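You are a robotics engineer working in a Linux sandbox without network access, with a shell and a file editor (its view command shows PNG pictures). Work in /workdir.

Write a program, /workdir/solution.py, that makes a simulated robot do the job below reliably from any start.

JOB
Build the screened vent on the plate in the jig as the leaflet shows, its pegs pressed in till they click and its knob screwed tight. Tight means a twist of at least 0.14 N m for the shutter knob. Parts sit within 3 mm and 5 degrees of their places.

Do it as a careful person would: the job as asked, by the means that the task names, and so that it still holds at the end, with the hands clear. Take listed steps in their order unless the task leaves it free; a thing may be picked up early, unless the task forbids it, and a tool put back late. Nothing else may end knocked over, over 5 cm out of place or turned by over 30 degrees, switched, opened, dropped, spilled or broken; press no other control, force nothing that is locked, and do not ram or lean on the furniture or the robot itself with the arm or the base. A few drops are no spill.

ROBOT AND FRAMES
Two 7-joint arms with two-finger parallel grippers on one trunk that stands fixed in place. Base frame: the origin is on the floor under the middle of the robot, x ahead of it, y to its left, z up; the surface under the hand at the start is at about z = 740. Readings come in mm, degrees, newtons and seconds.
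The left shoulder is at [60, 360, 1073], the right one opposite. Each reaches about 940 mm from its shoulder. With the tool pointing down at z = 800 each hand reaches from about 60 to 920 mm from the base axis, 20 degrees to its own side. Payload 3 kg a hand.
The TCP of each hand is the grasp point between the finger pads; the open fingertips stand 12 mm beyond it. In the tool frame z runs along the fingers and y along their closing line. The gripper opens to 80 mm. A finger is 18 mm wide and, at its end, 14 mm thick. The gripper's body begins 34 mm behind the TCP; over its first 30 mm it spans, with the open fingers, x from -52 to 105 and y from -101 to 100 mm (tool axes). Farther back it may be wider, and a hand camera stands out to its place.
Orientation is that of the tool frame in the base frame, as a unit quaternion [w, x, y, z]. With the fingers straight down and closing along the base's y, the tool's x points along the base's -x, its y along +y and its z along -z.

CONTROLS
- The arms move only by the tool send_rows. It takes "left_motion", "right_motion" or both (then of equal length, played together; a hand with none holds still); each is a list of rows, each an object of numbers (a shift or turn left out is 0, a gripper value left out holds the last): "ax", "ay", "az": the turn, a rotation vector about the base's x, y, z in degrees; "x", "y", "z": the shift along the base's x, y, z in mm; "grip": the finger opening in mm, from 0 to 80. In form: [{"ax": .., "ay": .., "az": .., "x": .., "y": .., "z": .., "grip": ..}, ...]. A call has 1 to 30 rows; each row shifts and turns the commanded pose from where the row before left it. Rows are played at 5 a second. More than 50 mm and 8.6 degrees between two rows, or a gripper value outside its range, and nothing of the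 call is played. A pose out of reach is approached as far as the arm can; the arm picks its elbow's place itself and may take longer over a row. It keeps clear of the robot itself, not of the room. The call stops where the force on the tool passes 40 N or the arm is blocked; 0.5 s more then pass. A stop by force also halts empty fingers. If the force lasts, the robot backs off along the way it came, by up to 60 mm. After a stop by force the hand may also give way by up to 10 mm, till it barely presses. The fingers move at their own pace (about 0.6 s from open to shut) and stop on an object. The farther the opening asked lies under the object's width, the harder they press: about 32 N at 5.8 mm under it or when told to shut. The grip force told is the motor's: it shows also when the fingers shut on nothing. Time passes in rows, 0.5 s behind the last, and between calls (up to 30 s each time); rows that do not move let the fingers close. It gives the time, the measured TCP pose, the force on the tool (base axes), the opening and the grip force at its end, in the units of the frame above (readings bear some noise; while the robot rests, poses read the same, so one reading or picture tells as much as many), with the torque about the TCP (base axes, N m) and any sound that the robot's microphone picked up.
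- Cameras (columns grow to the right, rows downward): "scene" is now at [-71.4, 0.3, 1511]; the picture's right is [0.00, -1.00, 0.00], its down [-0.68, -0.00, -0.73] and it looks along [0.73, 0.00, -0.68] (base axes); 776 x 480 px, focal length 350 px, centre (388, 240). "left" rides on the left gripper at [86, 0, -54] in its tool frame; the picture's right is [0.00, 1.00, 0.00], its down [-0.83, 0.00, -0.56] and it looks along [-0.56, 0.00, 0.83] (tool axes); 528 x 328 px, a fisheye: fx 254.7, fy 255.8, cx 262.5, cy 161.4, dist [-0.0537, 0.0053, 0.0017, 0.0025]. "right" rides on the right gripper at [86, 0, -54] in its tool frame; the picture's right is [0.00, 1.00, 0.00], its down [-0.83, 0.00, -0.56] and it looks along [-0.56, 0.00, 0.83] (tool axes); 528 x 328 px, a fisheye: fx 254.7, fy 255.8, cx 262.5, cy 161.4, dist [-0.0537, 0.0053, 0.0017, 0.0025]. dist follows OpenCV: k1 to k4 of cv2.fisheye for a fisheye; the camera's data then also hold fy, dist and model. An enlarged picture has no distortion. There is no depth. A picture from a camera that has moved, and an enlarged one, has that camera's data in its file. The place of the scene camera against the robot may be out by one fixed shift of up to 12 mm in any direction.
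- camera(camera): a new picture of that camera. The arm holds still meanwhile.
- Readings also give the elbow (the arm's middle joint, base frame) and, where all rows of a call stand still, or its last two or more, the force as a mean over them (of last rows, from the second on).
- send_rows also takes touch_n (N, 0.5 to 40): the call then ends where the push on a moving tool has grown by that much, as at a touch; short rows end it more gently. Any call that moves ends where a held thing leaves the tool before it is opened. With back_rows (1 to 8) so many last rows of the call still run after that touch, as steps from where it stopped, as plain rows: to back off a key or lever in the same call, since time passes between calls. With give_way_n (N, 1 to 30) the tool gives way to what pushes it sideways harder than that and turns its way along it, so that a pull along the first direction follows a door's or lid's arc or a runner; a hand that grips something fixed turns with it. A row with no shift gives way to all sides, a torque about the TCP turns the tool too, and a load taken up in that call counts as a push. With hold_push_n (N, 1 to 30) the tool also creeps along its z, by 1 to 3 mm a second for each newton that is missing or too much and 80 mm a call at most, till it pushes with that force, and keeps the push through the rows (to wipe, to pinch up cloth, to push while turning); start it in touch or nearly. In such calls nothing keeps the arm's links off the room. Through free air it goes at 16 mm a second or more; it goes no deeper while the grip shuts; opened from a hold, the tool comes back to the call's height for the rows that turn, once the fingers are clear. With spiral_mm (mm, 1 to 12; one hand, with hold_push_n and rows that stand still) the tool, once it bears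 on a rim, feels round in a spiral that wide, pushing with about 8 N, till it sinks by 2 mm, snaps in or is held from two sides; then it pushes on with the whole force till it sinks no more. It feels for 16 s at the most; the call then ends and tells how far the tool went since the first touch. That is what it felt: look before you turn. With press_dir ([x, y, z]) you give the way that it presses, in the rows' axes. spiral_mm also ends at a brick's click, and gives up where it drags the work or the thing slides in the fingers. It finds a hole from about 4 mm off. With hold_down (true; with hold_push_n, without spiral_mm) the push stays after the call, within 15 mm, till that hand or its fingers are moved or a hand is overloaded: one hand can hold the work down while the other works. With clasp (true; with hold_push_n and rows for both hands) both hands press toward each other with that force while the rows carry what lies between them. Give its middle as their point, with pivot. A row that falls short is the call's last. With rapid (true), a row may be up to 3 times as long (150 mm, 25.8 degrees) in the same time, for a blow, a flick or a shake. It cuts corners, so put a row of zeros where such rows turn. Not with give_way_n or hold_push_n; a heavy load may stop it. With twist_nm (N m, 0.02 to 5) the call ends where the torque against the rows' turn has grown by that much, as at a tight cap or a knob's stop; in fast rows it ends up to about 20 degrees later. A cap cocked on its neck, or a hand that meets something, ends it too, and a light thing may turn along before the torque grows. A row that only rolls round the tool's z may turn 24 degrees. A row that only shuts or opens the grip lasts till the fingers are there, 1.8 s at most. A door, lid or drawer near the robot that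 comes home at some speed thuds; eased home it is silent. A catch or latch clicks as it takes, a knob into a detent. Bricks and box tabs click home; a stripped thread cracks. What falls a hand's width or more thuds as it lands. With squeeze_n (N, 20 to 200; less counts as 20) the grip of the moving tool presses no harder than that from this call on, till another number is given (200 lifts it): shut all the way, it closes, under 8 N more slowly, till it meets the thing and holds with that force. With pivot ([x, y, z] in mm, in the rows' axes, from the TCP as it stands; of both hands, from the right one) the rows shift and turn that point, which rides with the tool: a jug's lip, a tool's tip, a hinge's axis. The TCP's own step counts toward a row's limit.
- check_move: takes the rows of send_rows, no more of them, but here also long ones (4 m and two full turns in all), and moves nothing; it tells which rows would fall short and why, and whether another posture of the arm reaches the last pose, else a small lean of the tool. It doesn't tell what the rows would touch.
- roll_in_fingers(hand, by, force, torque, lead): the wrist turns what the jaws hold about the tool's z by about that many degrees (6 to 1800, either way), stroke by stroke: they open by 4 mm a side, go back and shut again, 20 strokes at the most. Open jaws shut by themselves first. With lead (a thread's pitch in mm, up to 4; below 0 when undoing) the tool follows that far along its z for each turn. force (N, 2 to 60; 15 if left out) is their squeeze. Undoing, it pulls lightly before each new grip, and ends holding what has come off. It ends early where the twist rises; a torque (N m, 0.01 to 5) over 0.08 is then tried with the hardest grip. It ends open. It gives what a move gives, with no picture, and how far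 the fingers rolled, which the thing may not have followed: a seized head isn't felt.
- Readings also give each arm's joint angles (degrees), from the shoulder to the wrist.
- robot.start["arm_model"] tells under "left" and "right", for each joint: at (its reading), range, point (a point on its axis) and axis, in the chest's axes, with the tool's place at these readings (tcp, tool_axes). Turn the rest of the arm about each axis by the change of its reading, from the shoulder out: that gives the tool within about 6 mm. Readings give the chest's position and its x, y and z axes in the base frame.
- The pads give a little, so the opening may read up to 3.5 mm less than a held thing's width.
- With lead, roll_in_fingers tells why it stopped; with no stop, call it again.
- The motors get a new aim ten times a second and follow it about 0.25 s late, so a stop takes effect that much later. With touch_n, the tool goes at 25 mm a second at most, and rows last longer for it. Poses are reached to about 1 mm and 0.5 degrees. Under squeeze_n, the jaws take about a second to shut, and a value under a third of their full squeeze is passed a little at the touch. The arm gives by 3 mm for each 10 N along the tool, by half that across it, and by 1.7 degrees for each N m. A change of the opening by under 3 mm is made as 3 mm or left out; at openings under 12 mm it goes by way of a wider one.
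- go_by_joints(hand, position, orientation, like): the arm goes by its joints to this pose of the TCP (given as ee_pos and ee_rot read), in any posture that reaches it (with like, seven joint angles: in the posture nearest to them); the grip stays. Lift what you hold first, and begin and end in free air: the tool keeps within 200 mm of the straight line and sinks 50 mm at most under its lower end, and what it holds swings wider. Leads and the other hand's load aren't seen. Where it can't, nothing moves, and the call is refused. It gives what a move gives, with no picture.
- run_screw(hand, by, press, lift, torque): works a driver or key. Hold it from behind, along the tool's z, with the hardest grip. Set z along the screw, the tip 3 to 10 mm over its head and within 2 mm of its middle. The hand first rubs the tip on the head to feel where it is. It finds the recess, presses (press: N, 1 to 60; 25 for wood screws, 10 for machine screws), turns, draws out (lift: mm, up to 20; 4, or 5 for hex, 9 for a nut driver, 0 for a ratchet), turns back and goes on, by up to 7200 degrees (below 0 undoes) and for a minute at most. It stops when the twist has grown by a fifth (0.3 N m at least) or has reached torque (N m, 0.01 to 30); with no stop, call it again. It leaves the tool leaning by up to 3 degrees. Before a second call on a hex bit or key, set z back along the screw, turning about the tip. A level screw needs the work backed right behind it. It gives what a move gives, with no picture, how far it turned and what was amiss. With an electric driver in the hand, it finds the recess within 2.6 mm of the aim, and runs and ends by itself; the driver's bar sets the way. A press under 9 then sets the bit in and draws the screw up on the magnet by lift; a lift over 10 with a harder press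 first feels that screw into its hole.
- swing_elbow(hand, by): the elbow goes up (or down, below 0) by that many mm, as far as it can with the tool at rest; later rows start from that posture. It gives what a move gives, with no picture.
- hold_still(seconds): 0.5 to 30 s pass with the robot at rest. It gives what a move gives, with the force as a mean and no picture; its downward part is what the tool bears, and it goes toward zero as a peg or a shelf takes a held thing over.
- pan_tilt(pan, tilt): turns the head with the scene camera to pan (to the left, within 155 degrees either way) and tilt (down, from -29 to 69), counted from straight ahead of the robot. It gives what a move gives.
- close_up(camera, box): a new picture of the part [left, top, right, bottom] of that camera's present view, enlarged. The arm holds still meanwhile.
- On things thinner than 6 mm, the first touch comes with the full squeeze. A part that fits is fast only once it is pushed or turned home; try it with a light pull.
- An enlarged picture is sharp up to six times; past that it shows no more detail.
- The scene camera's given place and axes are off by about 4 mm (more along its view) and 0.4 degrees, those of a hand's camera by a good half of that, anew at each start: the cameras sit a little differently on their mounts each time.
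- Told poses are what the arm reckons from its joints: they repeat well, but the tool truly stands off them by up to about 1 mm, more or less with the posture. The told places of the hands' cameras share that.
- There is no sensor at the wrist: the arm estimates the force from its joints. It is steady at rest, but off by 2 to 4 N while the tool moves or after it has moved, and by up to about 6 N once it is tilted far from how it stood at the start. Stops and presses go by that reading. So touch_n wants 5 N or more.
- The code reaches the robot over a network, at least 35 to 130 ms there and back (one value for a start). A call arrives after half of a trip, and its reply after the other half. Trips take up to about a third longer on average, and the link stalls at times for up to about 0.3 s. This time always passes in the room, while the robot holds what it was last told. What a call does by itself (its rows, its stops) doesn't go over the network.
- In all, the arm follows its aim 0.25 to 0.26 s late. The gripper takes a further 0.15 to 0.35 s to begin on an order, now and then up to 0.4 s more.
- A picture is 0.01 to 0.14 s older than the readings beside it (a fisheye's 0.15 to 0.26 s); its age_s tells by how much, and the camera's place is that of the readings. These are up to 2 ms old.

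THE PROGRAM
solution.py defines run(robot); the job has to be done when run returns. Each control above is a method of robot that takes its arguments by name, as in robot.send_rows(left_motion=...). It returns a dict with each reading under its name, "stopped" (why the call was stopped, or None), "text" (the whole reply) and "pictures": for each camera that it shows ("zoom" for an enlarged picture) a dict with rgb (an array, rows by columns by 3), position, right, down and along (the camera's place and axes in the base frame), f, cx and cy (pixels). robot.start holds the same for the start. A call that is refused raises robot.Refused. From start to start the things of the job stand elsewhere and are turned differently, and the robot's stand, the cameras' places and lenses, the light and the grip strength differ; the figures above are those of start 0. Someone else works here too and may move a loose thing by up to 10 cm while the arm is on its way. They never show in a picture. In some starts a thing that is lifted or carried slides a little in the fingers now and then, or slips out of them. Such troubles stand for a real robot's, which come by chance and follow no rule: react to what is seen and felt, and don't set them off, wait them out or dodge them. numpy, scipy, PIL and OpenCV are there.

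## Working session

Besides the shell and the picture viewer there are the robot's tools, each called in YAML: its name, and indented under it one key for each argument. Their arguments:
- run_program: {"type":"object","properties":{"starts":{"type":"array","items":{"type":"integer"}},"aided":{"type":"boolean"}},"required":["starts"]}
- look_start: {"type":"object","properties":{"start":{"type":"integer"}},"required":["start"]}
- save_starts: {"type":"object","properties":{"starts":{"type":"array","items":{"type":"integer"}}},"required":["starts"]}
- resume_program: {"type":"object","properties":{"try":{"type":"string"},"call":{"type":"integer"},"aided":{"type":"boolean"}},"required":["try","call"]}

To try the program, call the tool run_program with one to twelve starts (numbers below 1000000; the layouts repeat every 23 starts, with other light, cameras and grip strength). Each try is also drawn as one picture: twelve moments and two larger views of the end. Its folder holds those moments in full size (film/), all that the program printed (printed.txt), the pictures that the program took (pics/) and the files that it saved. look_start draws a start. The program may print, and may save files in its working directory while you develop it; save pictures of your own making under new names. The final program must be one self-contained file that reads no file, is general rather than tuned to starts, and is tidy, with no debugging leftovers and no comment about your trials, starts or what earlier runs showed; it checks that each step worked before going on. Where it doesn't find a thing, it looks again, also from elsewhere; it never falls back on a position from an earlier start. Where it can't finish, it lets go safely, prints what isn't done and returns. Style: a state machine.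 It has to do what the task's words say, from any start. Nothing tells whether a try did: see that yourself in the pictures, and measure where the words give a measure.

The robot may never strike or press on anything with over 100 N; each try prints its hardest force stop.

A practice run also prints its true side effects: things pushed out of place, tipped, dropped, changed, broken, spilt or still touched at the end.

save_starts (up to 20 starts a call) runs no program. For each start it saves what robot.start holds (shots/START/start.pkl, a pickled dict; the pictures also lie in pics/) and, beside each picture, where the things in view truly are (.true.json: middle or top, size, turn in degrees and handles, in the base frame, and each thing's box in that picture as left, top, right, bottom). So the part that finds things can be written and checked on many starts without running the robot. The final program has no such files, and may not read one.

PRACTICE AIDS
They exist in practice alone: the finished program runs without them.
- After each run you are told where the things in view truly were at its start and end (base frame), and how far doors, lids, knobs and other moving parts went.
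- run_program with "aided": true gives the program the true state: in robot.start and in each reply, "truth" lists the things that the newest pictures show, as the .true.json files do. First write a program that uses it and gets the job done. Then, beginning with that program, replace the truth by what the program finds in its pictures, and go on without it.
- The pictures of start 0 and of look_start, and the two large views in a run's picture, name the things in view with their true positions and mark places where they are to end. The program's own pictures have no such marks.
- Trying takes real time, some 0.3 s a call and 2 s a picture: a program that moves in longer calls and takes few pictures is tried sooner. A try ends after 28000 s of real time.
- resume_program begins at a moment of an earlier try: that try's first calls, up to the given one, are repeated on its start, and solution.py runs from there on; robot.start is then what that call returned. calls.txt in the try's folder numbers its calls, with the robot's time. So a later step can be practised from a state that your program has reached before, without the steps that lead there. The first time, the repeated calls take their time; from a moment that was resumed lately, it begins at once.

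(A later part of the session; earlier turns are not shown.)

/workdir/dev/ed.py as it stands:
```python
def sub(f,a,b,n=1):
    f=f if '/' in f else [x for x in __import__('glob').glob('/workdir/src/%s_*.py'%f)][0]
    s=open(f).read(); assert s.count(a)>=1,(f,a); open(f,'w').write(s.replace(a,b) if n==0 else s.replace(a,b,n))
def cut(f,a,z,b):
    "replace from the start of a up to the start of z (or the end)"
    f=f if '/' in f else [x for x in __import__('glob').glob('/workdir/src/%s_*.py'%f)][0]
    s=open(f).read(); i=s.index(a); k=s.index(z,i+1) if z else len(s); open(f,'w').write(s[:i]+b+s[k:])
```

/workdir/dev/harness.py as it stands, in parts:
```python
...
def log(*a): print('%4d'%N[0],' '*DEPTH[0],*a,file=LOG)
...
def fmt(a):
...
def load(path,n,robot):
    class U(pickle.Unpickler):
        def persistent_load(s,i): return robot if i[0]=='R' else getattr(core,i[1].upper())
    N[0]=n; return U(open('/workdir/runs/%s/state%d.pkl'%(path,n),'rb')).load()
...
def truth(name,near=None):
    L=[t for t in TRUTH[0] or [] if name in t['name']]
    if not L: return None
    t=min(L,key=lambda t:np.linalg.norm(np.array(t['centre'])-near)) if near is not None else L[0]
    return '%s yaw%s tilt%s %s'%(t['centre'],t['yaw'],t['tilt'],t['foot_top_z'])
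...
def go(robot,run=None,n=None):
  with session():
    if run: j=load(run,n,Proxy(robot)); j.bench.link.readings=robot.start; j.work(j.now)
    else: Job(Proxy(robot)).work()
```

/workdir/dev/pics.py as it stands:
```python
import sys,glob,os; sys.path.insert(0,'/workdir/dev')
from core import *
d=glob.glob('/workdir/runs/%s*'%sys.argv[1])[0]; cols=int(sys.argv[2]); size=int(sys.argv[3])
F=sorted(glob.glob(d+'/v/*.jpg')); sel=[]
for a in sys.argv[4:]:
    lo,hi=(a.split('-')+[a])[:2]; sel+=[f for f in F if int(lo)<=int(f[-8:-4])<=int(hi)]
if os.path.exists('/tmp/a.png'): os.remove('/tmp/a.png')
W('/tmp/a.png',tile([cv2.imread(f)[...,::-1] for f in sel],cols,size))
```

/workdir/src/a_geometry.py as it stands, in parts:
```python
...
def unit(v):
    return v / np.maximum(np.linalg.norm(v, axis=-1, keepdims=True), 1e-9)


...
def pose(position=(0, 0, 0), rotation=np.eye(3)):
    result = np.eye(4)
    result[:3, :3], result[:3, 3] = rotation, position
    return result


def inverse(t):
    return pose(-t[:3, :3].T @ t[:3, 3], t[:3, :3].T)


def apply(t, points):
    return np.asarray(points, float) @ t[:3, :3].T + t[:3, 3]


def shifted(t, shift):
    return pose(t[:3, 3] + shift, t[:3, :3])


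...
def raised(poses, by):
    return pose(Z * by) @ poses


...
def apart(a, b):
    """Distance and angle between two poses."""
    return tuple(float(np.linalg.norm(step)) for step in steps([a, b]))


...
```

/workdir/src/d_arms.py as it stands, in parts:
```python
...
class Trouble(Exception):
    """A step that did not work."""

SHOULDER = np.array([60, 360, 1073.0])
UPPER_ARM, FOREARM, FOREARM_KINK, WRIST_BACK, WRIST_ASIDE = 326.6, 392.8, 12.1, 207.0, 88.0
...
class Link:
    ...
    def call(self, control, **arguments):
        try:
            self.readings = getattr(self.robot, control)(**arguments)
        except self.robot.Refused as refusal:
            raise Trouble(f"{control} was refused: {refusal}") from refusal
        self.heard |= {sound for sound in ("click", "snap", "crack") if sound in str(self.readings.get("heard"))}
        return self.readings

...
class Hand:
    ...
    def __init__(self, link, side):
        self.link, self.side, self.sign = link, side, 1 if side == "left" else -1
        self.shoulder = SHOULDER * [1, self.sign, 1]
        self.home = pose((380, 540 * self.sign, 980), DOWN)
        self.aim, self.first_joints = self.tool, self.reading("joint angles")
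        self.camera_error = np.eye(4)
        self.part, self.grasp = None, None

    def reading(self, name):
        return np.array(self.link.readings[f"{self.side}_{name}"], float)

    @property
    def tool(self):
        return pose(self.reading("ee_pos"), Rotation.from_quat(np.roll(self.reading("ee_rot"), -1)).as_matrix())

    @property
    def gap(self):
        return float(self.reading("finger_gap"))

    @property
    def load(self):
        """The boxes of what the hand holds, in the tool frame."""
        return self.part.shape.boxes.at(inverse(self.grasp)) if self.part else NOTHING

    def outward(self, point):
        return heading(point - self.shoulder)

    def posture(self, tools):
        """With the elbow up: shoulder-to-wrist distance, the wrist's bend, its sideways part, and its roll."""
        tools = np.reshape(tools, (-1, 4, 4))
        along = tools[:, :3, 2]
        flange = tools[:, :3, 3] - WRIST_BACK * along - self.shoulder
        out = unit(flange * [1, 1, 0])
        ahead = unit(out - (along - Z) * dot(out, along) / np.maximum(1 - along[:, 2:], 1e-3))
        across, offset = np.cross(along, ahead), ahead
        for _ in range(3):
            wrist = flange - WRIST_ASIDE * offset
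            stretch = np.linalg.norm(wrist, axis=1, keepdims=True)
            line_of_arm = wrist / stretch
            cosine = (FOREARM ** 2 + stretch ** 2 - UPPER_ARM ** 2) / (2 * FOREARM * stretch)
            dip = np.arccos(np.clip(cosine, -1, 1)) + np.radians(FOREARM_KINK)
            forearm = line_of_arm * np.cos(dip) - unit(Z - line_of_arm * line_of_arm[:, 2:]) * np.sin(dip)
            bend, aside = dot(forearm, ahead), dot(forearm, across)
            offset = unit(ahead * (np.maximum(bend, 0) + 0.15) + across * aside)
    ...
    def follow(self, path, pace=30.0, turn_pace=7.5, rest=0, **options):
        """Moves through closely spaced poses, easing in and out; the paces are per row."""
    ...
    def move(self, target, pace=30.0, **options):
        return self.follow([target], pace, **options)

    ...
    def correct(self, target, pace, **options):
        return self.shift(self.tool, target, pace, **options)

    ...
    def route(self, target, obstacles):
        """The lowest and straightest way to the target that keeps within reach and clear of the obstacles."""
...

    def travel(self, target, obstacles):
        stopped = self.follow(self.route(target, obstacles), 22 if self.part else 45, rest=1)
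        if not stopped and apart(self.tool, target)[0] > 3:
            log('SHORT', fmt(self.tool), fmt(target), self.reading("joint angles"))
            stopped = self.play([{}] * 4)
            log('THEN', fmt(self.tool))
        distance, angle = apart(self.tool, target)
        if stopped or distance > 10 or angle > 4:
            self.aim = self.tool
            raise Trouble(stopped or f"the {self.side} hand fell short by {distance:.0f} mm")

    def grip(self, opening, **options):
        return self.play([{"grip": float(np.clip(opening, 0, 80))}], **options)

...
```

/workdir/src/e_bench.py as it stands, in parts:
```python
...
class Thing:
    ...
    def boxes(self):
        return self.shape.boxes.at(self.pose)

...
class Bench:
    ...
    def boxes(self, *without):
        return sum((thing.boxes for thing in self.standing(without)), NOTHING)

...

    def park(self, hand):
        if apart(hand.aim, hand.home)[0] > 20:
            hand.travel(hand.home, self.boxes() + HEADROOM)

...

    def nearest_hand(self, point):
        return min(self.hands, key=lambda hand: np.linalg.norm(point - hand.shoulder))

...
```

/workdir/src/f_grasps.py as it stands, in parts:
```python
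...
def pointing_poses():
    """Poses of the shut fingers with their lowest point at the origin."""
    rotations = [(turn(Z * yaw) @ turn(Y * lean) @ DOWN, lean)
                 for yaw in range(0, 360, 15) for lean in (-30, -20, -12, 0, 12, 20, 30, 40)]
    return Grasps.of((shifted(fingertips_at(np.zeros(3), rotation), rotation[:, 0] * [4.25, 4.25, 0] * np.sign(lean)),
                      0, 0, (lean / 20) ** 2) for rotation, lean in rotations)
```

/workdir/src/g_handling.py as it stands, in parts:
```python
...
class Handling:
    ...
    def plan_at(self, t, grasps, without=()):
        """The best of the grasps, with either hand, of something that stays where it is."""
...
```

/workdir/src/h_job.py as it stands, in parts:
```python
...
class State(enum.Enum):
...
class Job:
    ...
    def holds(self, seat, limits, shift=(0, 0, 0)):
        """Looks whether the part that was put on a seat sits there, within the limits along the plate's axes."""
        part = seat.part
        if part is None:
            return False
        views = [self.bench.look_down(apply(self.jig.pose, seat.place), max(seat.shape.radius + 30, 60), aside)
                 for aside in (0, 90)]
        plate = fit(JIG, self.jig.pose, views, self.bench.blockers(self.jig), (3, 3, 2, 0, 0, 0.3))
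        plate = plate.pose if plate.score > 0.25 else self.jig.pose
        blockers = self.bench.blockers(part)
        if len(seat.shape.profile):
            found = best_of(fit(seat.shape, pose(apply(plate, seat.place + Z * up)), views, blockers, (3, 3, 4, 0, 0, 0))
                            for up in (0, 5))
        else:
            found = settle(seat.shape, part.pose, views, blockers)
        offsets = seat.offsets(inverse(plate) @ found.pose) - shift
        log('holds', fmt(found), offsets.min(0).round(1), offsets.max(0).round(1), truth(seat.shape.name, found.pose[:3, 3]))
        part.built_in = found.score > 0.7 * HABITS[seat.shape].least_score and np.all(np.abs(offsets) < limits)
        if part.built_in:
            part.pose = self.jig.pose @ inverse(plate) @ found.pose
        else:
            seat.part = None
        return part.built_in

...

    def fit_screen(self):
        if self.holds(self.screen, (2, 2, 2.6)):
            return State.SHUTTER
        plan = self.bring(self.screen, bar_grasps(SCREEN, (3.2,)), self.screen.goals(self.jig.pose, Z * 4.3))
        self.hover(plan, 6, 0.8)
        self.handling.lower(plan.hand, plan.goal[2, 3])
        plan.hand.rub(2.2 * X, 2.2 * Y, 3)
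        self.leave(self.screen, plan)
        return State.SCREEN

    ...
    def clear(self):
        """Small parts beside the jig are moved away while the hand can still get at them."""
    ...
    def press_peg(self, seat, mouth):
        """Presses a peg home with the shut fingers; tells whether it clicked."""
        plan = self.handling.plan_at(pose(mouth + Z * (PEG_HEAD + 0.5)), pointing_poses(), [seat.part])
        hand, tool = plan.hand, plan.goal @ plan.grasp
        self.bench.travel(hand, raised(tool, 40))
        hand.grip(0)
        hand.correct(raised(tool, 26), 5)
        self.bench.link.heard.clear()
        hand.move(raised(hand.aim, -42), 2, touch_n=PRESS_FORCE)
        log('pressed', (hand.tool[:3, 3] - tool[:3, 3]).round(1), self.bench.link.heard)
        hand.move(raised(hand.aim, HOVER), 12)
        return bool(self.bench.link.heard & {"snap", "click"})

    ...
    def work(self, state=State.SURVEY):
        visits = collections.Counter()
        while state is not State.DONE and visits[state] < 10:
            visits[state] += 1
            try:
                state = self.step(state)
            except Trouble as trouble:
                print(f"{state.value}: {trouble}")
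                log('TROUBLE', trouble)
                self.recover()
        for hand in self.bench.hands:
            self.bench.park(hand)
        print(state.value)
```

```bash
cd /workdir; dev/lg 023 0 110 | grep -v -E "SHORT|THEN" | head -120; ls runs/023_start0 | head -30
```

```text
 0 STATE SURVEY
 1 calibrate left
 4 calibrate right
 6 survey 
 9 = recognise Fit 0.75/0.76 <810.1 -31.3 767.2 y0.1> 
 13 = recognise Fit 0.65/0.72 <843.3 -379.9 740.1 y-232.1> 
 17 = recognise Fit 0.69/0.76 <776.8 -210.9 739.4 y-4.3> 
 21 = recognise Fit 0.60/0.65 <669.2 -0.4 738.1 y-269.9> 
 26 = recognise Fit 0.85/0.84 <809.4 186.6 753.3 y-0.2> 
 30 = recognise Fit 0.66/0.67 <726.5 309.9 747.7 y-238.4 z[-0.08, 0.01, 1.0]> 
 34 = recognise Fit 0.62/0.62 <809.0 229.5 739.9 y89.8> 
 45 search knob 1 [809.8, -31.6, 762.6]
 45 adopt knob <660.4 -301.6 740.0 y0.0>
 47 = recognise Fit 0.77/0.79 <656.7 -302.6 739.6 y-0.0> 
 49 sweep knob 1 [809.8, -31.6, 762.6]
 49 search peg 4 [729.8, -31.6, 762.6]
 49 adopt peg <575.0 -97.7 748.0 y-259.0 z[-0.19, 0.97, 0.18]>
 51 = recognise Fit 0.64/0.68 <567.6 -96.1 746.4 y-260.1 z[-0.17, 0.98, 0.1]> 
 53 adopt peg <606.6 154.3 748.0 y-53.7 z[0.59, -0.8, 0.12]>
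 57 = recognise Fit 0.68/0.72 <600.3 157.9 747.3 y-53.4 z[0.58, -0.79, 0.18]> 
 59 adopt peg <584.0 -173.0 748.0 y-216.5 z[-0.8, 0.6, 0.02]>
 63 = recognise Fit 0.58/0.62 <577.1 -172.3 748.4 y-210.7 z[-0.85, 0.51, 0.14]> 
 65 adopt peg <570.8 -97.3 748.0 y-260.3 z[-0.17, 0.98, 0.13]>
 65 = False 
 65 adopt peg <578.4 191.5 748.0 y-227.5 z[-0.66, 0.72, 0.19]>
 69 = recognise Fit 0.17/0.21 <576.1 191.6 745.4 y-235.7 z[-0.55, 0.8, 0.26]> 
 69 = False 
 69 = False 
 69 adopt peg <584.3 175.1 748.0 y-210.9 z[-0.85, 0.51, 0.12]>
 69 = False 
 69 sweep peg 4 [729.8, -31.6, 762.6]
 71 adopt peg <709.0 -18.0 746.8 y55.5 z[0.47, 0.67, 0.57]>
 75 = recognise Fit 0.53/0.54 <708.1 -17.1 745.9 y53.5 z[0.58, 0.78, 0.23]> 
 78 STATE SCREEN
 82 = recognise Fit 0.83/0.84 <809.0 187.6 753.3 y-0.1> 
 84 = plan_direct Plan 5.2 left g<-44.0 0.0 14.5 y-180.0 z[0.5, 0.0, -0.87]> op55 goal<809.8 -31.6 766.8 y-90.0> 
 84 pick screen<809.0 187.6 753.7 y-0.2> Plan 5.2 left g<-44.0 0.0 14.5 y-180.0 z[0.5, 0.0, -0.87]> op55 goal<809.8 -31.6 766.8 y-90.0>
 86 = see_thing Fit 0.77/0.77 <809.1 187.8 753.4 y-0.2> 
 88 > left 6 {'touch_n': 12} [765.3, 187.7, 780.0] F [-0.7, 0.9, 0.2] T [-0.29, -0.17, -0.1] gap 55.0 
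 89 > left 8 {'touch_n': 9} [765.3, 187.8, 767.7] F [-0.7, 1.7, 0.6] T [-0.25, -0.18, -0.23] gap 55.0 
 90 = see_thing Fit 0.09/0.74 <809.1 187.5 753.2 y-0.2> 
 93 held Fit 0.08/0.72 <808.7 187.2 778.4 y-0.4 z[0.0, -0.03, 1.0]> moved <-0.0 -0.4 0.4 y-0.5 z[-0.0, -0.03, 1.0]>
 96 held Fit 0.66/0.67 <807.8 -33.1 788.7 y-90.2 z[0.03, -0.08, 1.0]> moved <0.7 -0.1 -4.7 y0.1 z[0.08, 0.03, 1.0]>
 96 = see_thing Fit 0.75/0.79 <809.5 -29.6 768.0 y-0.2> 
 96 lack [ 1.59 3.75 -15.91] [ 1.9 4.21 22.54]
 97 > left 9 {'touch_n': 10} [810.9, 17.0, 787.3] F [-0.5, -0.7, 0.4] T [0.11, -0.14, 0.0] gap 45.1 
 98 held Fit 0.70/0.69 <810.4 -28.3 772.4 y-89.9 z[0.0, -0.01, 1.0]> moved <-0.9 0.0 0.5 y0.1 z[0.01, 0.0, 1.0]>
 98 = see_thing Fit 0.01/0.84 <809.5 -29.4 768.1 y-0.1> 
 98 lack [-0.94 -1.15 0.51] [1.15 1.23 1.13]
 99 > left 4 {'touch_n': 10} [809.8, 15.4, 788.2] F [-0.4, -0.9, -0.5] T [0.03, -0.09, -0.04] gap 45.1 
 100 held Fit 0.72/0.69 <809.3 -29.6 773.9 y-89.9 z[-0.01, 0.0, 1.0]> moved <-0.3 -0.0 0.2 y0.0>
 100 = see_thing Fit 0.03/0.87 <809.4 -29.6 767.9 y-0.1> 
 100 lack [ 0.06 -0.04 -1.2 ] [0.32 0.12 1.51]
 101 > left 12 {'touch_n': 6} [809.9, 15.6, 783.4] F [-0.8, 0.6, 0.0] T [-0.15, -0.07, -0.03] gap 45.1 stopped in row 8 (left hand): the force on the tool changed by as much as was asked; th
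 101 height 2.3
 102 let_go left 55.00
 104 STATE SCREEN
calls.txt
film
film.png
log.txt
pics
printed.txt
solution.py
state0.pkl
state104.pkl
state119.pkl
state127.pkl
state135.pkl
state142.pkl
state149.pkl
state156.pkl
state163.pkl
state170.pkl
state78.pkl
v
```

View /workdir/start0/pics/000_scene.png

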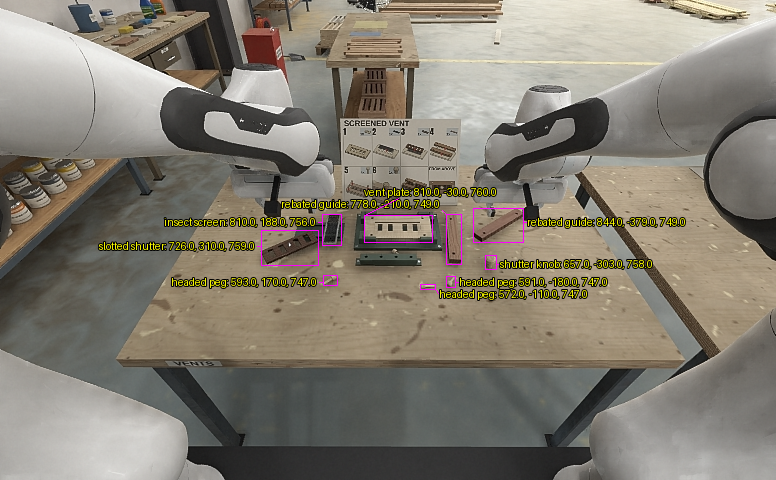

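```bash
cd /workdir; grep -E "SHORT|THEN" runs/023_start0/log.txt | cut -c1-200 | head -24; sed -n 1,12p runs/023_start0/calls.txt | cut -c1-250; dev/lg 023 104 120 | grep -v -E "SHORT|THEN"
```

```text
  54      SHORT <380.8 -539.3 977.0 y0.3 z[0.0, -0.0, -1.0]> <380.0 -540.0 980.0 y0.0 z[0.0, 0.0, -1.0]> [-10.6 -25.1 -19.8 158.3 -11.5  45.8 -20.9]
  55      THEN <380.8 -539.3 976.9 y0.3 z[0.0, -0.0, -1.0]>
  61      SHORT <565.4 -181.4 864.0 y-180.8 z[0.1, 0.03, -0.99]> <565.7 -183.1 866.8 y-181.1 z[0.1, 0.03, -0.99]> [  20.4   15.9   -0.9  134.7    0.    23.2 -159.5]
  62      THEN <565.4 -181.6 864.1 y-180.8 z[0.1, 0.03, -0.99]>
  66      SHORT <381.0 -538.9 976.6 y0.3 z[-0.0, 0.0, -1.0]> <380.0 -540.0 980.0 y0.0 z[0.0, 0.0, -1.0]> [-10.6 -24.9 -19.7 158.2 -11.3  46.  -21. ]
  67      THEN <381.0 -538.8 976.5 y0.3 z[-0.0, 0.0, -1.0]>
  73       SHORT <651.7 -47.2 843.4 y-171.1 z[0.34, 0.18, -0.92]> <649.4 -48.0 847.5 y-171.1 z[0.34, 0.18, -0.92]> [   8.4   35.6   16.8  113.7  -37.4   11.6 -131.9]
  74       THEN <651.6 -47.1 843.7 y-171.1 z[0.34, 0.18, -0.92]>
  76       SHORT <690.5 -126.8 846.7 y-171.1 z[0.34, 0.18, -0.92]> <689.3 -127.8 850.3 y-171.1 z[0.34, 0.18, -0.92]> [  -3.3   36.5   21.1  113.5  -33.2   11.7 -144.5]
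  77       THEN <690.7 -126.9 846.7 y-171.1 z[0.34, 0.18, -0.92]>
  79     SHORT <381.7 -541.2 976.3 y0.3 z[0.0, 0.0, -1.0]> <380.0 -540.0 980.0 y0.0 z[0.0, 0.0, -1.0]> [-15.6 -24.  -14.7 158.1  -8.1  45.5 -23.7]
  80     THEN <381.8 -541.2 976.2 y0.3 z[0.0, 0.0, -1.0]>
 106  SHORT <739.1 -62.9 894.9 y-173.7 z[0.46, 0.2, -0.87]> <738.0 -63.0 897.9 y-173.8 z[0.46, 0.2, -0.87]> [   1.9   39.9   21.2  101.2  -42.1   14.  -130.4]
 107  THEN <739.0 -63.1 894.9 y-173.7 z[0.46, 0.2, -0.87]>
 109  SHORT <775.5 -146.0 894.1 y-173.7 z[0.46, 0.2, -0.87]> <774.1 -145.5 897.9 y-173.8 z[0.46, 0.2, -0.87]> [  -9.6   42.3   26.4   99.9  -39.2   14.4 -141.9]
 110  THEN <775.4 -145.7 894.2 y-173.7 z[0.46, 0.2, -0.87]>
 112     SHORT <741.8 -55.0 872.0 y-173.2 z[0.46, 0.2, -0.87]> <740.3 -55.3 876.2 y-173.7 z[0.46, 0.2, -0.87]> [   3.6   43.2   19.7   98.9  -43.8   12.9 -129.1]
 113     THEN <741.8 -55.2 872.2 y-173.2 z[0.46, 0.2, -0.87]>
 115     SHORT <778.0 -138.0 867.6 y-173.3 z[0.46, 0.2, -0.87]> <776.5 -137.4 871.8 y-173.7 z[0.46, 0.2, -0.87]> [  -7.7   45.9   24.8   97.6  -41.5   13.  -140.3]
 116     THEN <778.0 -137.8 867.7 y-173.2 z[0.46, 0.2, -0.87]>
 120     SHORT <740.9 -54.9 867.4 y-173.2 z[0.46, 0.2, -0.87]> <740.0 -55.1 871.6 y-173.7 z[0.46, 0.2, -0.87]> [   4.5   43.4   18.7   99.   -43.3   12.2 -129.1]
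 121     THEN <740.9 -55.2 867.5 y-173.2 z[0.46, 0.2, -0.87]>
 123     SHORT <777.6 -137.5 867.5 y-173.2 z[0.46, 0.2, -0.87]> <776.5 -137.1 871.5 y-173.6 z[0.46, 0.2, -0.87]> [  -7.3   45.7   24.4   97.8  -40.9   12.8 -140.6]
 124     THEN <777.5 -137.2 867.6 y-173.2 z[0.46, 0.2, -0.87]>
1 3.0 s send_rows
2 3.0 s close_up
3 3.1 s close_up
4 6.1 s send_rows
5 6.2 s close_up
6 6.2 s close_up
7 6.5 s close_up
8 14.9 s send_rows
9 14.9 s close_up
10 17.0 s send_rows
11 17.0 s close_up
12 19.5 s send_rows
 0 STATE SURVEY
 104 STATE SCREEN
 111 holds Fit 0.79/0.80 <808.8 -29.2 764.2 y-89.9 z[0.0, -0.03, 1.0]> [-0.7 1.1 0.3] [-0.6 1.4 5.1] [810.0, -29.0, 768.0] yaw-90.0 tilt2 [762.0, 773.0]
 114 = recognise Fit 0.78/0.81 <808.8 -29.1 764.7 y-89.8 z[0.03, -0.03, 1.0]> 
 117 = plan_direct Plan inf left g<-58.5 0.0 14.4 y0.0 z[0.64, 0.0, -0.77]> op51 goal<809.8 -31.6 766.8 y-90.0> 
 117 = plan_by_stages Plan inf None gNone op0 goalNone 
 117 TROUBLE the screen cannot be taken where it lies
 119 STATE SCREEN
```

```bash
cd /workdir; PYTHONPATH=dev python - <<'E'
from ed import *
cut('d','    def travel(self','    def grip(','''    def travel(self, target, obstacles):
        self.aim = self.tool
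        stopped = self.follow(self.route(target, obstacles), 22 if self.part else 45, rest=1)
        distance, angle = apart(self.tool, target)
        if stopped or distance > 10 or angle > 4:
            raise Trouble(stopped or f"the {self.side} hand fell short by {distance:.0f} mm")

''')
sub('h','''        part.built_in = found.score > 0.7 * HABITS[seat.shape].least_score and np.all(np.abs(offsets) < limits)
        if part.built_in:
            part.pose = self.jig.pose @ inverse(plate) @ found.pose
        else:
            seat.part = None
''','''        seen = found.score > 0.7 * HABITS[seat.shape].least_score
        part.built_in = seen and np.all(np.abs(offsets) < limits)
        if seen:
            part.pose = self.jig.pose @ inverse(plate) @ found.pose
        if not (seen and np.abs(offsets).max() < 12):
            seat.part = None
''')
sub('h','''    def fit_screen(self):
        if self.holds(self.screen, (2, 2, 2.6)):
            return State.SHUTTER
''','''    def point_at(self, point, without, height):
        """Brings shut fingers to a height over a point; gives the hand, and its pose when it touches the point."""
        plan = self.handling.plan_at(pose(point), pointing_poses(), without)
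        hand, tool = plan.hand, plan.goal @ plan.grasp
        self.bench.travel(hand, raised(tool, height + 15))
        hand.grip(0)
        hand.correct(raised(tool, height), 5)
        return hand, tool

    def rub_screen_in(self):
        """Slides a screen that rests on the pocket's rim to the middle, under a light finger."""
        part = self.screen.part
        lack = (self.jig.pose[:3, 3] - part.middle) * [1, 1, 0]
        hand, _ = self.point_at(apply(part.pose, Z * SCREEN_THICK), [part], 8)
        hand.move(raised(hand.aim, -18), 1.5, touch_n=6)
        log('touch', fmt(hand.tool), fmt(_))
        hand.move(raised(hand.aim, -1.5), 1.5)
        hand.move(shifted(hand.aim, lack + unit(lack)), 1.0)
        log('dragged', fmt(hand.tool), hand.reading('contact_force'), truth('screen'))
        hand.rub(2.5 * X, 2.5 * Y, 1.5)
        log('rubbed', fmt(hand.tool), hand.reading('contact_force'), truth('screen'))
        hand.move(raised(hand.aim, HOVER), 12)
        part.pose = shifted(part.pose, lack)

    def fit_screen(self):
        if self.holds(self.screen, (2, 2, 2.6)):
            return State.SHUTTER
        if self.screen.part:
            self.rub_screen_in()
            return State.SCREEN
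''')
cut('h','''        plan = self.handling.plan_at(pose(mouth + Z * (PEG_HEAD + 0.5))''','''        self.bench.link.heard.clear()''','''        hand, tool = self.point_at(mouth + Z * (PEG_HEAD + 0.5), [seat.part], 26)
''')
sub('h','visits[state] < 10','visits[state] < 12')
E
cat > solution.py <<'E'
import sys; sys.path.insert(0,'/workdir/dev')
from harness import *
def run(robot): go(robot,'023_start0',104)
E
```

```text
(no output)
```

resume_program:
  try: "023_start0"
  call: 104
  aided: true

```text
start 0: the program ran to its end; ended at 857 s after 285 calls; force stops 0; side effects: none; picture: runs/024_start0/film.png
truly, at the start (base frame, mm): insect screen middle [810.0, 188.0, 756.0], turned 0.0 degrees; slotted shutter middle [726.0, 310.0, 759.0], turned 122.0 degrees; rebated guide middle [778.0, -210.0, 749.0], turned -4.0 degrees; rebated guide middle [844.0, -379.0, 749.0], turned 128.0 degrees; headed peg middle [572.0, -110.0, 747.0], turned -136.0 degrees; headed peg middle [591.0, -180.0, 747.0], turned -86.0 degrees; headed peg middle [593.0, 170.0, 747.0], turned -179.0 degrees; headed peg middle [700.0, -29.0, 747.0], turned -73.0 degrees; shutter knob middle [657.0, -303.0, 758.0], turned -9.0 degrees; vent plate middle [810.0, -30.0, 760.0], turned -90.0 degrees
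truly, at the end (base frame, mm): insect screen middle [810.0, -30.0, 765.0], turned -90.0 degrees; slotted shutter middle [653.0, 279.0, 751.0], turned 120.0 degrees; rebated guide middle [778.0, -210.0, 749.0], turned -4.0 degrees; rebated guide middle [844.0, -379.0, 749.0], turned 128.0 degrees; headed peg middle [572.0, -110.0, 747.0], turned -136.0 degrees; headed peg middle [591.0, -180.0, 747.0], turned -86.0 degrees; headed peg middle [593.0, 170.0, 747.0], turned -179.0 degrees; headed peg middle [700.0, -29.0, 747.0], turned -73.0 degrees; shutter knob middle [657.0, -303.0, 758.0], turned -9.0 degrees
the shutter: the left hand fell short by 46 mm
the shutter: the left hand fell short by 46 mm
the shutter: the fingers met something beside the shutter
the shutter: the left hand fell short by 45 mm
the shutter: the left hand fell short by 46 mm
the shutter: the left hand fell short by 45 mm
the shutter: the left hand fell short by 45 mm
the shutter: the left hand fell short by 41 mm
the shutter: the left hand fell short by 47 mm
the shutter: the left hand fell short by 44 mm
the shutter: stopped in row 7 (left hand): the held thing left the tool; the commanded pose is now the measured one
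the shutter: the left hand fell short by 45 mm
the shutter
```

```bash
cd /workdir; W=230 dev/lg 024 0 175
```

```text
 104 STATE SCREEN
 109 holds Fit 0.80/0.81 <808.7 -29.2 763.9 y-89.9 z[0.01, -0.03, 1.0]> [-0.7 1.1 -0.2] [-0.6 1.4 5.1] [810.0, -29.0, 768.0] yaw-90.0 tilt2 [762.0, 773.0]
 109 plan_at <809.1 -30.5 770.0 y0.0> [screen<809.1 -30.3 765.0 y-89.9 z[0.01, -0.03, 1.0]>]
 113 > right 15 {'touch_n': 6} [812.0, -29.1, 783.0] F [0.9, 1.4, 1.9] T [-0.05, 0.17, 0.03] gap 0.0 stopped in row 11 (right hand): the force on the tool changed by as much as was asked; the commanded pose now lies on the row's l
 113 touch <812.0 -29.1 783.0 y30.3 z[0.18, 0.11, -0.98]> <811.5 -29.1 782.2 y30.0 z[0.18, 0.1, -0.98]>
 115 dragged <812.9 -31.4 781.0 y30.3 z[0.18, 0.1, -0.98]> [0.6 0.6 0.8] [810.0, -29.0, 765.0] yaw-90.0 tilt0 [762.0, 767.0]
 116 rubbed <812.2 -31.9 780.2 y30.3 z[0.18, 0.1, -0.98]> [ 1.2 -1.3 3.4] [810.0, -30.0, 765.0] yaw-90.0 tilt0 [762.0, 767.0]
 117 STATE SCREEN
 122 holds Fit 0.74/0.78 <810.0 -30.6 760.4 y-90.0 z[-0.01, 0.0, 1.0]> [ 0.2 0.1 -1.6] [ 0.3 0.2 -0.7] [810.0, -30.0, 765.0] yaw-90.0 tilt0 [762.0, 767.0]
 122 STATE SHUTTER
 126 = recognise Fit 0.67/0.68 <726.5 309.3 747.6 y-238.4 z[-0.07, 0.01, 1.0]> 
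 128 = plan_direct Plan 3.5 left g<49.4 0.0 15.7 y0.0 z[-0.5, 0.0, -0.87]> op63 goal<808.6 -31.6 768.0 y-270.0> 
 128 pick shutter<726.2 309.7 746.6 y-237.8 z[-0.14, -0.01, 0.99]> Plan 3.5 left g<49.4 0.0 15.7 y0.0 z[-0.5, 0.0, -0.87]> op63 goal<808.6 -31.6 768.0 y-270.0>
 131 = see_thing Fit 0.71/0.73 <726.4 310.2 746.8 y-238.0 z[-0.14, -0.01, 0.99]> 
 133 > left 6 {'touch_n': 12} [699.1, 351.5, 770.8] F [-0.7, 1.0, -1.1] T [-0.25, -0.39, -0.05] gap 63.0 
 134 > left 8 {'touch_n': 9} [698.9, 351.9, 760.5] F [-0.7, 1.6, 3.4] T [-0.3, -0.19, 0.05] gap 62.9 
 137 held Fit 0.69/0.71 <725.9 310.1 771.7 y-238.3 z[-0.13, -0.0, 0.99]> moved <0.3 0.3 -0.2 y-0.0 z[0.0, -0.01, 1.0]>
 138 > left 21 {} [794.8, 58.3, 825.9] F [-1.7, -0.4, -0.5] T [0.04, -0.19, -0.01] gap 53.1 left hand out of reach, approached as far as the arm can: row 17 (row 17: joint 1, 7 at its end (1 is at the shoulder); short by 19.0 mm a
 138 TROUBLE the left hand fell short by 46 mm
 139 set_down Plan inf left gNone op59 goal<726.2 309.7 746.6 y-237.8 z[-0.14, -0.01, 0.99]>
 142 > left 9 {'touch_n': 6} [698.2, 351.4, 760.4] F [-0.5, 1.1, 1.3] T [-0.26, -0.02, -0.14] gap 53.1 
 142 let_go left 63.10
 144 STATE SHUTTER
 148 = recognise Fit 0.67/0.68 <726.1 309.0 747.3 y-238.3 z[-0.07, 0.01, 1.0]> 
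 150 = plan_direct Plan 3.5 left g<49.4 0.0 15.7 y0.0 z[-0.5, 0.0, -0.87]> op63 goal<808.6 -31.6 768.0 y-270.0> 
 150 pick shutter<726.1 309.2 747.0 y-237.8 z[-0.13, -0.01, 0.99]> Plan 3.5 left g<49.4 0.0 15.7 y0.0 z[-0.5, 0.0, -0.87]> op63 goal<808.6 -31.6 768.0 y-270.0>
 153 = see_thing Fit 0.72/0.74 <726.5 309.5 747.0 y-237.9 z[-0.13, -0.01, 0.99]> 
 155 > left 6 {'touch_n': 12} [698.4, 351.1, 771.7] F [-1.2, 0.7, 0.7] T [-0.11, -0.33, -0.23] gap 63.0 
 156 > left 8 {'touch_n': 9} [698.2, 351.4, 760.0] F [-0.1, 2.0, 0.8] T [-0.3, -0.08, -0.2] gap 63.0 
 159 held Fit 0.68/0.70 <725.9 308.7 771.9 y-238.6 z[-0.13, -0.01, 0.99]> moved <-0.6 0.6 0.2 y-0.5 z[0.0, -0.01, 1.0]>
 160 > left 21 {} [795.5, 58.7, 825.7] F [-1.1, -1.0, -1.5] T [-0.07, -0.17, 0.07] gap 53.1 left hand out of reach, approached as far as the arm can: row 17 (row 17: joint 1, 7 at its end (1 is at the shoulder); short by 19.0 mm a
 160 TROUBLE the left hand fell short by 46 mm
 161 set_down Plan inf left gNone op59 goal<726.1 309.2 747.0 y-237.8 z[-0.13, -0.01, 0.99]>
 164 > left 9 {'touch_n': 6} [698.2, 351.3, 760.0] F [-0.6, 0.6, -0.4] T [-0.18, -0.18, -0.08] gap 53.1 
 164 let_go left 63.10
 166 STATE SHUTTER
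 170 = recognise Fit 0.68/0.69 <726.8 308.0 747.9 y-238.0 z[-0.07, 0.02, 1.0]> 
 172 = plan_direct Plan 3.5 left g<49.4 0.0 15.7 y0.0 z[-0.5, 0.0, -0.87]> op63 goal<808.6 -31.6 768.0 y-270.0> 
 172 pick shutter<726.6 308.3 746.9 y-237.4 z[-0.14, -0.01, 0.99]> Plan 3.5 left g<49.4 0.0 15.7 y0.0 z[-0.5, 0.0, -0.87]> op63 goal<808.6 -31.6 768.0 y-270.0>
 175 = see_thing Fit 0.70/0.72 <727.0 308.8 746.9 y-237.6 z[-0.14, -0.01, 0.99]> 
```

```bash
cd /workdir; grep -m1 "out of reach" runs/024_start0/log.txt | cut -c1-600; mkdir -p /tmp/w; cd /tmp/w; cat > t1.py <<'E'
import sys; sys.path.insert(0,'/workdir/dev')
from harness import *
for n in (122,144,166):
    j=load('024_start0',n,None)
    for h in j.bench.hands: print(n,h.side,h.reading('joint angles'),h.reading('elbow'),fmt(h.tool),[x.round(2) for x in h.posture(h.tool)])
am=pickle.load(open('/workdir/shots/0/start.pkl','rb'))['arm_model']
print(am['left'])
E
python t1.py
```

```text
 138    > send_rows left 21 {} [794.8, 58.3, 825.9] F [-1.7, -0.4, -0.5] T [0.04, -0.19, -0.01] gap 53.1 left hand out of reach, approached as far as the arm can: row 17 (row 17: joint 1, 7 at its end (1 is at the shoulder); short by 19.0 mm and 2.0 degrees)
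122 left [ 28.4 -43.8 -59.4 155.1 -43.5  59.4   3.4] [ -72.   512.2 1330.1] <380.7 540.5 980.3 y-0.1 z[0.0, -0.0, -1.0]> [array([302.49]), array([0.72]), array([-0.]), array([-29.8])]
122 right [ -10.3   42.    27.3  100.2  -39.9   14.6 -141. ] [ 329. -370. 1259.] <774.2 -144.6 897.4 y-173.9 z[0.46, 0.2, -0.86]> [array([568.4]), array([0.18]), array([0.05]), array([-176.02])]
144 left [ 135.2  -47.7 -137.2  120.3    3.2    4.    99.5] [ 294.   513.9 1241.1] <698.5 351.3 804.6 y-237.7 z[0.39, -0.41, -0.83]> [array([510.73]), array([0.14]), array([-0.39]), array([59.])]
144 right [-20.3 -24.7  -9.6 158.4  -5.6  46.  -25.5] [   1.1 -353.  1394. ] <379.2 -539.7 980.4 y0.5 z[0.0, -0.0, -1.0]> [array([300.29]), array([0.72]), array([-0.]), array([-29.78])]
166 left [ 135.   -47.7 -137.   120.5    3.6    3.7   99.9] [ 294.1  514.1 1241. ] <697.8 351.8 804.8 y-236.8 z[0.39, -0.41, -0.82]> [array([509.83]), array([0.14]), array([-0.39]), array([59.33])]
166 right [-20.3 -24.7  -9.6 158.4  -5.6  46.  -25.5] [   1.1 -353.  1394. ] <379.2 -539.8 980.3 y0.5 z[0.0, -0.0, -1.0]> [array([300.3]), array([0.72]), array([-0.]), array([-29.8])]
{'at': [10.36, -8.53, 6.76, 130.65, 1.18, 57.83, 16.36], 'range': [[-164.0, 164.0], [-99.0, 99.0], [-164.0, 164.0], [6.0, 174.0], [-164.0, 164.0], [-33.0, 179.0], [-209.0, 119.0]], 'point': [[60.0, 360.0, 0.0], [60.0, 360.0, 0.0], [13.9, 368.4, 312.5], [91.9, 344.3, 324.7], [445.3, 238.4, 190.0], [445.3, 238.4, 190.0], [529.7, 213.5, 83.0]], 'axis': [[0.0, 0.0, -1.0], [0.1798, 0.9837, 0.0], [0.1459, -0.0267, -0.9889], [0.2931, 0.9559, 0.0175], [-0.8119, 0.2392, 0.5325], [0.2827, 0.9592, 0.0001], [0.0001, -0.0001, 1.0]], 'slides': [False, False, False, False, False, False, False], 'tcp': [529.7, 213.5, -17.0], 'tool_axes': [[-1.0, 0.001, 0.0001], [0.001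, 1.0, 0.0001], [-0.0001, 0.0001, -1.0]]}
```

```bash
cd /workdir; PYTHONPATH=dev python - <<'E'
from ed import *
cut('d','    def travel(self','    def grip(','''    @property
    def wound_up(self):
        """Whether the upper arm has gone round into a posture that leaves its joints little room."""
        return np.abs(self.reading("joint angles")[[0, 2]]).max() > 105

    def unwind(self):
        """Goes home by the joints, into an easy posture."""
        self.link.call("go_by_joints", hand=self.side, position=self.home[:3, 3].tolist(), like=EASY_JOINTS,
                       orientation=np.roll(Rotation.from_matrix(self.home[:3, :3]).as_quat(), 1).tolist())
        self.aim = self.tool

    def travel(self, target, obstacles):
        if abs(np.prod(np.sin(np.radians(self.reading("joint angles")[1:3])))) > 0.3:
            log('swing', self.reading("joint angles"), self.reading("elbow"), fmt(self.tool))
            self.link.call("swing_elbow", hand=self.side, by=200)
            log('swung', self.reading("joint angles"), self.reading("elbow"), fmt(self.tool))
        self.aim = self.tool
        stopped = self.follow(self.route(target, obstacles), 22 if self.part else 45, rest=1)
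        distance, angle = apart(self.tool, target)
        log('joints', self.side, self.reading("joint angles").round().tolist(), np.round(self.posture(self.tool), 2).ravel().tolist())
        if stopped or distance > 10 or angle > 4:
            self.aim = self.tool
            raise (Trouble(stopped) if stopped else OutOfReach(f"the {self.side} hand fell short by {distance:.0f} mm"))

''')
sub('d','''SHOULDER = np''','''class OutOfReach(Trouble):
    """A move that the arm could not finish from its posture."""


EASY_JOINTS = [0, 0, 0, 130, 0, 50, 0]
SHOULDER = np''')
sub('d','''        self.aim, self.first_joints = self.tool, self.reading("joint angles")
        self.camera_error = np.eye(4)
''','''        self.aim, self.camera_error = self.tool, np.eye(4)
''')
cut('e','    def park(self','    def nearest_hand','''    def park(self, hand, unwind=False):
        if apart(hand.aim, hand.home)[0] > 20:
            try:
                hand.travel(hand.home, self.boxes() + HEADROOM)
            except OutOfReach:
                hand.move(raised(hand.aim, max(hand.home[2, 3] - hand.aim[2, 3], 0)))
                unwind = True
        if unwind or hand.wound_up:
            hand.unwind()

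    def travel(self, hand, target):
        """Brings a hand to a pose over the bench, with the other one out of the way."""
        self.park(next(other for other in self.hands if other is not hand))
        if hand.wound_up:
            self.park(hand)
        try:
            hand.travel(target, self.boxes() + HEADROOM)
        except OutOfReach:
            self.park(hand, unwind=True)
            hand.travel(target, self.boxes() + HEADROOM)

''')
E
cat > solution.py <<'E'
import sys; sys.path.insert(0,'/workdir/dev')
from harness import *
def run(robot): go(robot,'024_start0',122)
E
```

```text
(no output)
```

resume_program:
  try: "024_start0"
  call: 122
  aided: true

```text
start 0: the program ran to its end; ended at 390 s after 93 calls; force stops 0; side effects: none; picture: runs/025_start0/film.png
truly, at the start (base frame, mm): insect screen middle [810.0, 188.0, 756.0], turned 0.0 degrees; slotted shutter middle [726.0, 310.0, 759.0], turned 122.0 degrees; rebated guide middle [778.0, -210.0, 749.0], turned -4.0 degrees; rebated guide middle [844.0, -379.0, 749.0], turned 128.0 degrees; headed peg middle [572.0, -110.0, 747.0], turned -136.0 degrees; headed peg middle [591.0, -180.0, 747.0], turned -86.0 degrees; headed peg middle [593.0, 170.0, 747.0], turned -179.0 degrees; headed peg middle [700.0, -29.0, 747.0], turned -73.0 degrees; shutter knob middle [657.0, -303.0, 758.0], turned -9.0 degrees; vent plate middle [810.0, -30.0, 760.0], turned -90.0 degrees
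truly, at the end (base frame, mm): insect screen middle [810.0, -30.0, 765.0], turned -90.0 degrees; slotted shutter middle [809.0, -30.0, 779.0], turned 90.0 degrees; rebated guide middle [778.0, -210.0, 749.0], turned -4.0 degrees; rebated guide middle [844.0, -379.0, 749.0], turned 128.0 degrees; headed peg middle [572.0, -110.0, 747.0], turned -136.0 degrees; headed peg middle [591.0, -180.0, 747.0], turned -86.0 degrees; headed peg middle [593.0, 170.0, 747.0], turned -179.0 degrees; headed peg middle [700.0, -29.0, 747.0], turned -73.0 degrees; shutter knob middle [657.0, -303.0, 758.0], turned -9.0 degrees
clearing the room round the jig: the peg cannot be taken where it lies
clearing the room round the jig: the peg cannot be taken where it lies
clearing the room round the jig: the peg cannot be taken where it lies
clearing the room round the jig: the peg cannot be taken where it lies
clearing the room round the jig: the peg cannot be taken where it lies
clearing the room round the jig: the peg cannot be taken where it lies
clearing the room round the jig: the peg cannot be taken where it lies
clearing the room round the jig: the peg cannot be taken where it lies
clearing the room round the jig: the peg cannot be taken where it lies
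clearing the room round the jig: the peg cannot be taken where it lies
clearing the room round the jig: the peg cannot be taken where it lies
clearing the room round the jig: the peg cannot be taken where it lies
clearing the room round the jig
```

```bash
cd /workdir; W=200 dev/lg 025 0 160 | grep -v -E "see_thing|recognise|touch_n"; python dev/pics.py 025 2 450 150-156
```

```text
 122 STATE SHUTTER
 123 swing [ -10.3 42. 27.3 100.2 -40. 14.6 -140.9] [ 329.2 -369.9 1259.1] <774.2 -144.4 897.5 y-174.1 z[0.46, 0.2, -0.86]>
 124 > swing_elbow right 0 {'hand': 'right', 'by': 200} [774.2, -144.9, 897.6] F [-0.6, 0.9, -0.4] T [-0.09, -0.12, -0.09] gap 79.7 right hand out of reach, approached as far as the arm can: row 1
 124 swung [ 11.6 37.3 5.7 102.9 3.7 10. -171.7] [ 310. -300.2 1275. ] <774.2 -144.9 897.6 y-173.9 z[0.46, 0.2, -0.86]>
 125 joints right [23.0, -39.0, -54.0, 156.0, -38.0, 56.0, -1.0] [301.0, 0.72, 0.0, -29.84]
 125 swing [ 28.4 -43.7 -59.3 155.1 -43.4 59.4 3.3] [ -72.3 512. 1329.8] <380.5 540.5 980.3 y-0.1 z[0.0, -0.0, -1.0]>
 126 > swing_elbow left 0 {'hand': 'left', 'by': 200} [380.4, 540.1, 980.5] F [-0.5, 0.4, -0.3] T [-0.06, 0.0, 0.11] gap 80.0 left hand out of reach, approached as far as the arm can: row 1
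 126 swung [-24.7 -24.2 -5.1 158.1 -2.5 46. -27.6] [ 8. 344. 1395.] <380.4 540.1 980.5 y-0.1 z[0.0, -0.0, -1.0]>
 127 joints left [-13.0, 22.0, 16.0, 124.0, -15.0, 19.0, -149.0] [477.44, 0.32, -0.0, -160.05]
 129 joints left [-24.0, 23.0, 19.0, 122.0, -12.0, 20.0, -161.0] [484.31, 0.33, -0.03, -173.04]
 130 = plan_direct Plan 3.5 left g<49.4 0.0 15.7 y0.0 z[-0.5, 0.0, -0.87]> op63 goal<808.6 -31.6 768.0 y-270.0> 
 130 pick shutter<726.1 309.6 747.6 y-237.9 z[-0.14, -0.01, 0.99]> Plan 3.5 left g<49.4 0.0 15.7 y0.0 z[-0.5, 0.0, -0.87]> op63 goal<808.6 -31.6 768.0 y-270.0>
 132 joints left [11.0, 36.0, -12.0, 112.0, 82.0, 31.0, 50.0] [511.21, 0.15, -0.4, 59.25]
 139 held Fit 0.66/0.71 <726.4 309.8 771.7 y-237.9 z[-0.13, 0.0, 0.99]> moved <0.5 0.1 -0.4 y0.1 z[0.01, -0.01, 1.0]>
 140 joints left [26.0, 71.0, -12.0, 48.0, 46.0, 58.0, 88.0] [705.83, 0.78, -0.24, 93.19]
 141 held Fit 0.70/0.71 <809.2 -31.0 789.7 y89.8 z[-0.01, -0.07, 1.0]> moved <0.8 -0.0 -2.9 y-0.1 z[-0.07, 0.0, 1.0]>
 141 lack [ -0.33 1.86 -17.83] [ 0.43 2.6 23.73]
 143 held Fit 0.72/0.73 <808.4 -29.7 771.3 y89.8> moved <-0.0 -0.0 0.1 y0.0>
 143 lack [ 0.24 -0.25 0.3 ] [0.42 0.3 0.36]
 144 height -0.7
 144 let_go left 63.00
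 146 STATE SHUTTER
 147 joints left [6.0, -30.0, -37.0, 158.0, -23.0, 49.0, -12.0] [300.97, 0.72, -0.0, -29.83]
 147 swing [ 22.5 -38.6 -53.9 156.1 -37.5 55.7 -1.3] [ -62. -482.9 1350. ] <379.1 -539.5 980.4 y0.5 z[-0.0, 0.0, -1.0]>
 148 > swing_elbow right 0 {'hand': 'right', 'by': 200} [379.2, -539.2, 980.3] F [-0.9, 0.7, 0.1] T [0.04, -0.03, 0.02] gap 79.7 right hand out of reach, approached as far as the arm can: row 1
 148 swung [ -1.5 -27.4 -29.5 157.9 -17.7 47.9 -16.5] [ -22.9 -398.9 1387. ] <379.2 -539.2 980.3 y0.5 z[-0.0, 0.0, -1.0]>
 149 joints right [9.0, 34.0, 14.0, 105.0, -24.0, 13.0, -144.0] [557.52, 0.2, 0.0, -160.87]
 151 joints right [-2.0, 36.0, 19.0, 104.0, -19.0, 14.0, -156.0] [563.19, 0.22, 0.05, -176.35]
 152 holds Fit 0.71/0.73 <808.5 -30.7 766.5 y90.0> [-0.4 -0.2 -0.7] [-0.1 -0.2 -0.7] [809.0, -30.0, 779.0] yaw90.0 tilt0 [768.0, 790.0]
 152 STATE CLEAR
 153 joints right [14.0, 33.0, 12.0, 116.0, -26.0, 10.0, -140.0] [508.27, 0.15, -0.0, -158.98]
 155 joints right [2.0, 35.0, 16.0, 115.0, -22.0, 11.0, -153.0] [516.6, 0.16, 0.04, -175.54]
 156 = plan_by_stages Plan inf None gNone op0 goalNone 
 156 TROUBLE the peg cannot be taken where it lies
 158 STATE CLEAR
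 159 joints right [14.0, 33.0, 12.0, 116.0, -27.0, 11.0, -140.0] [508.22, 0.15, -0.0, -158.79]
```

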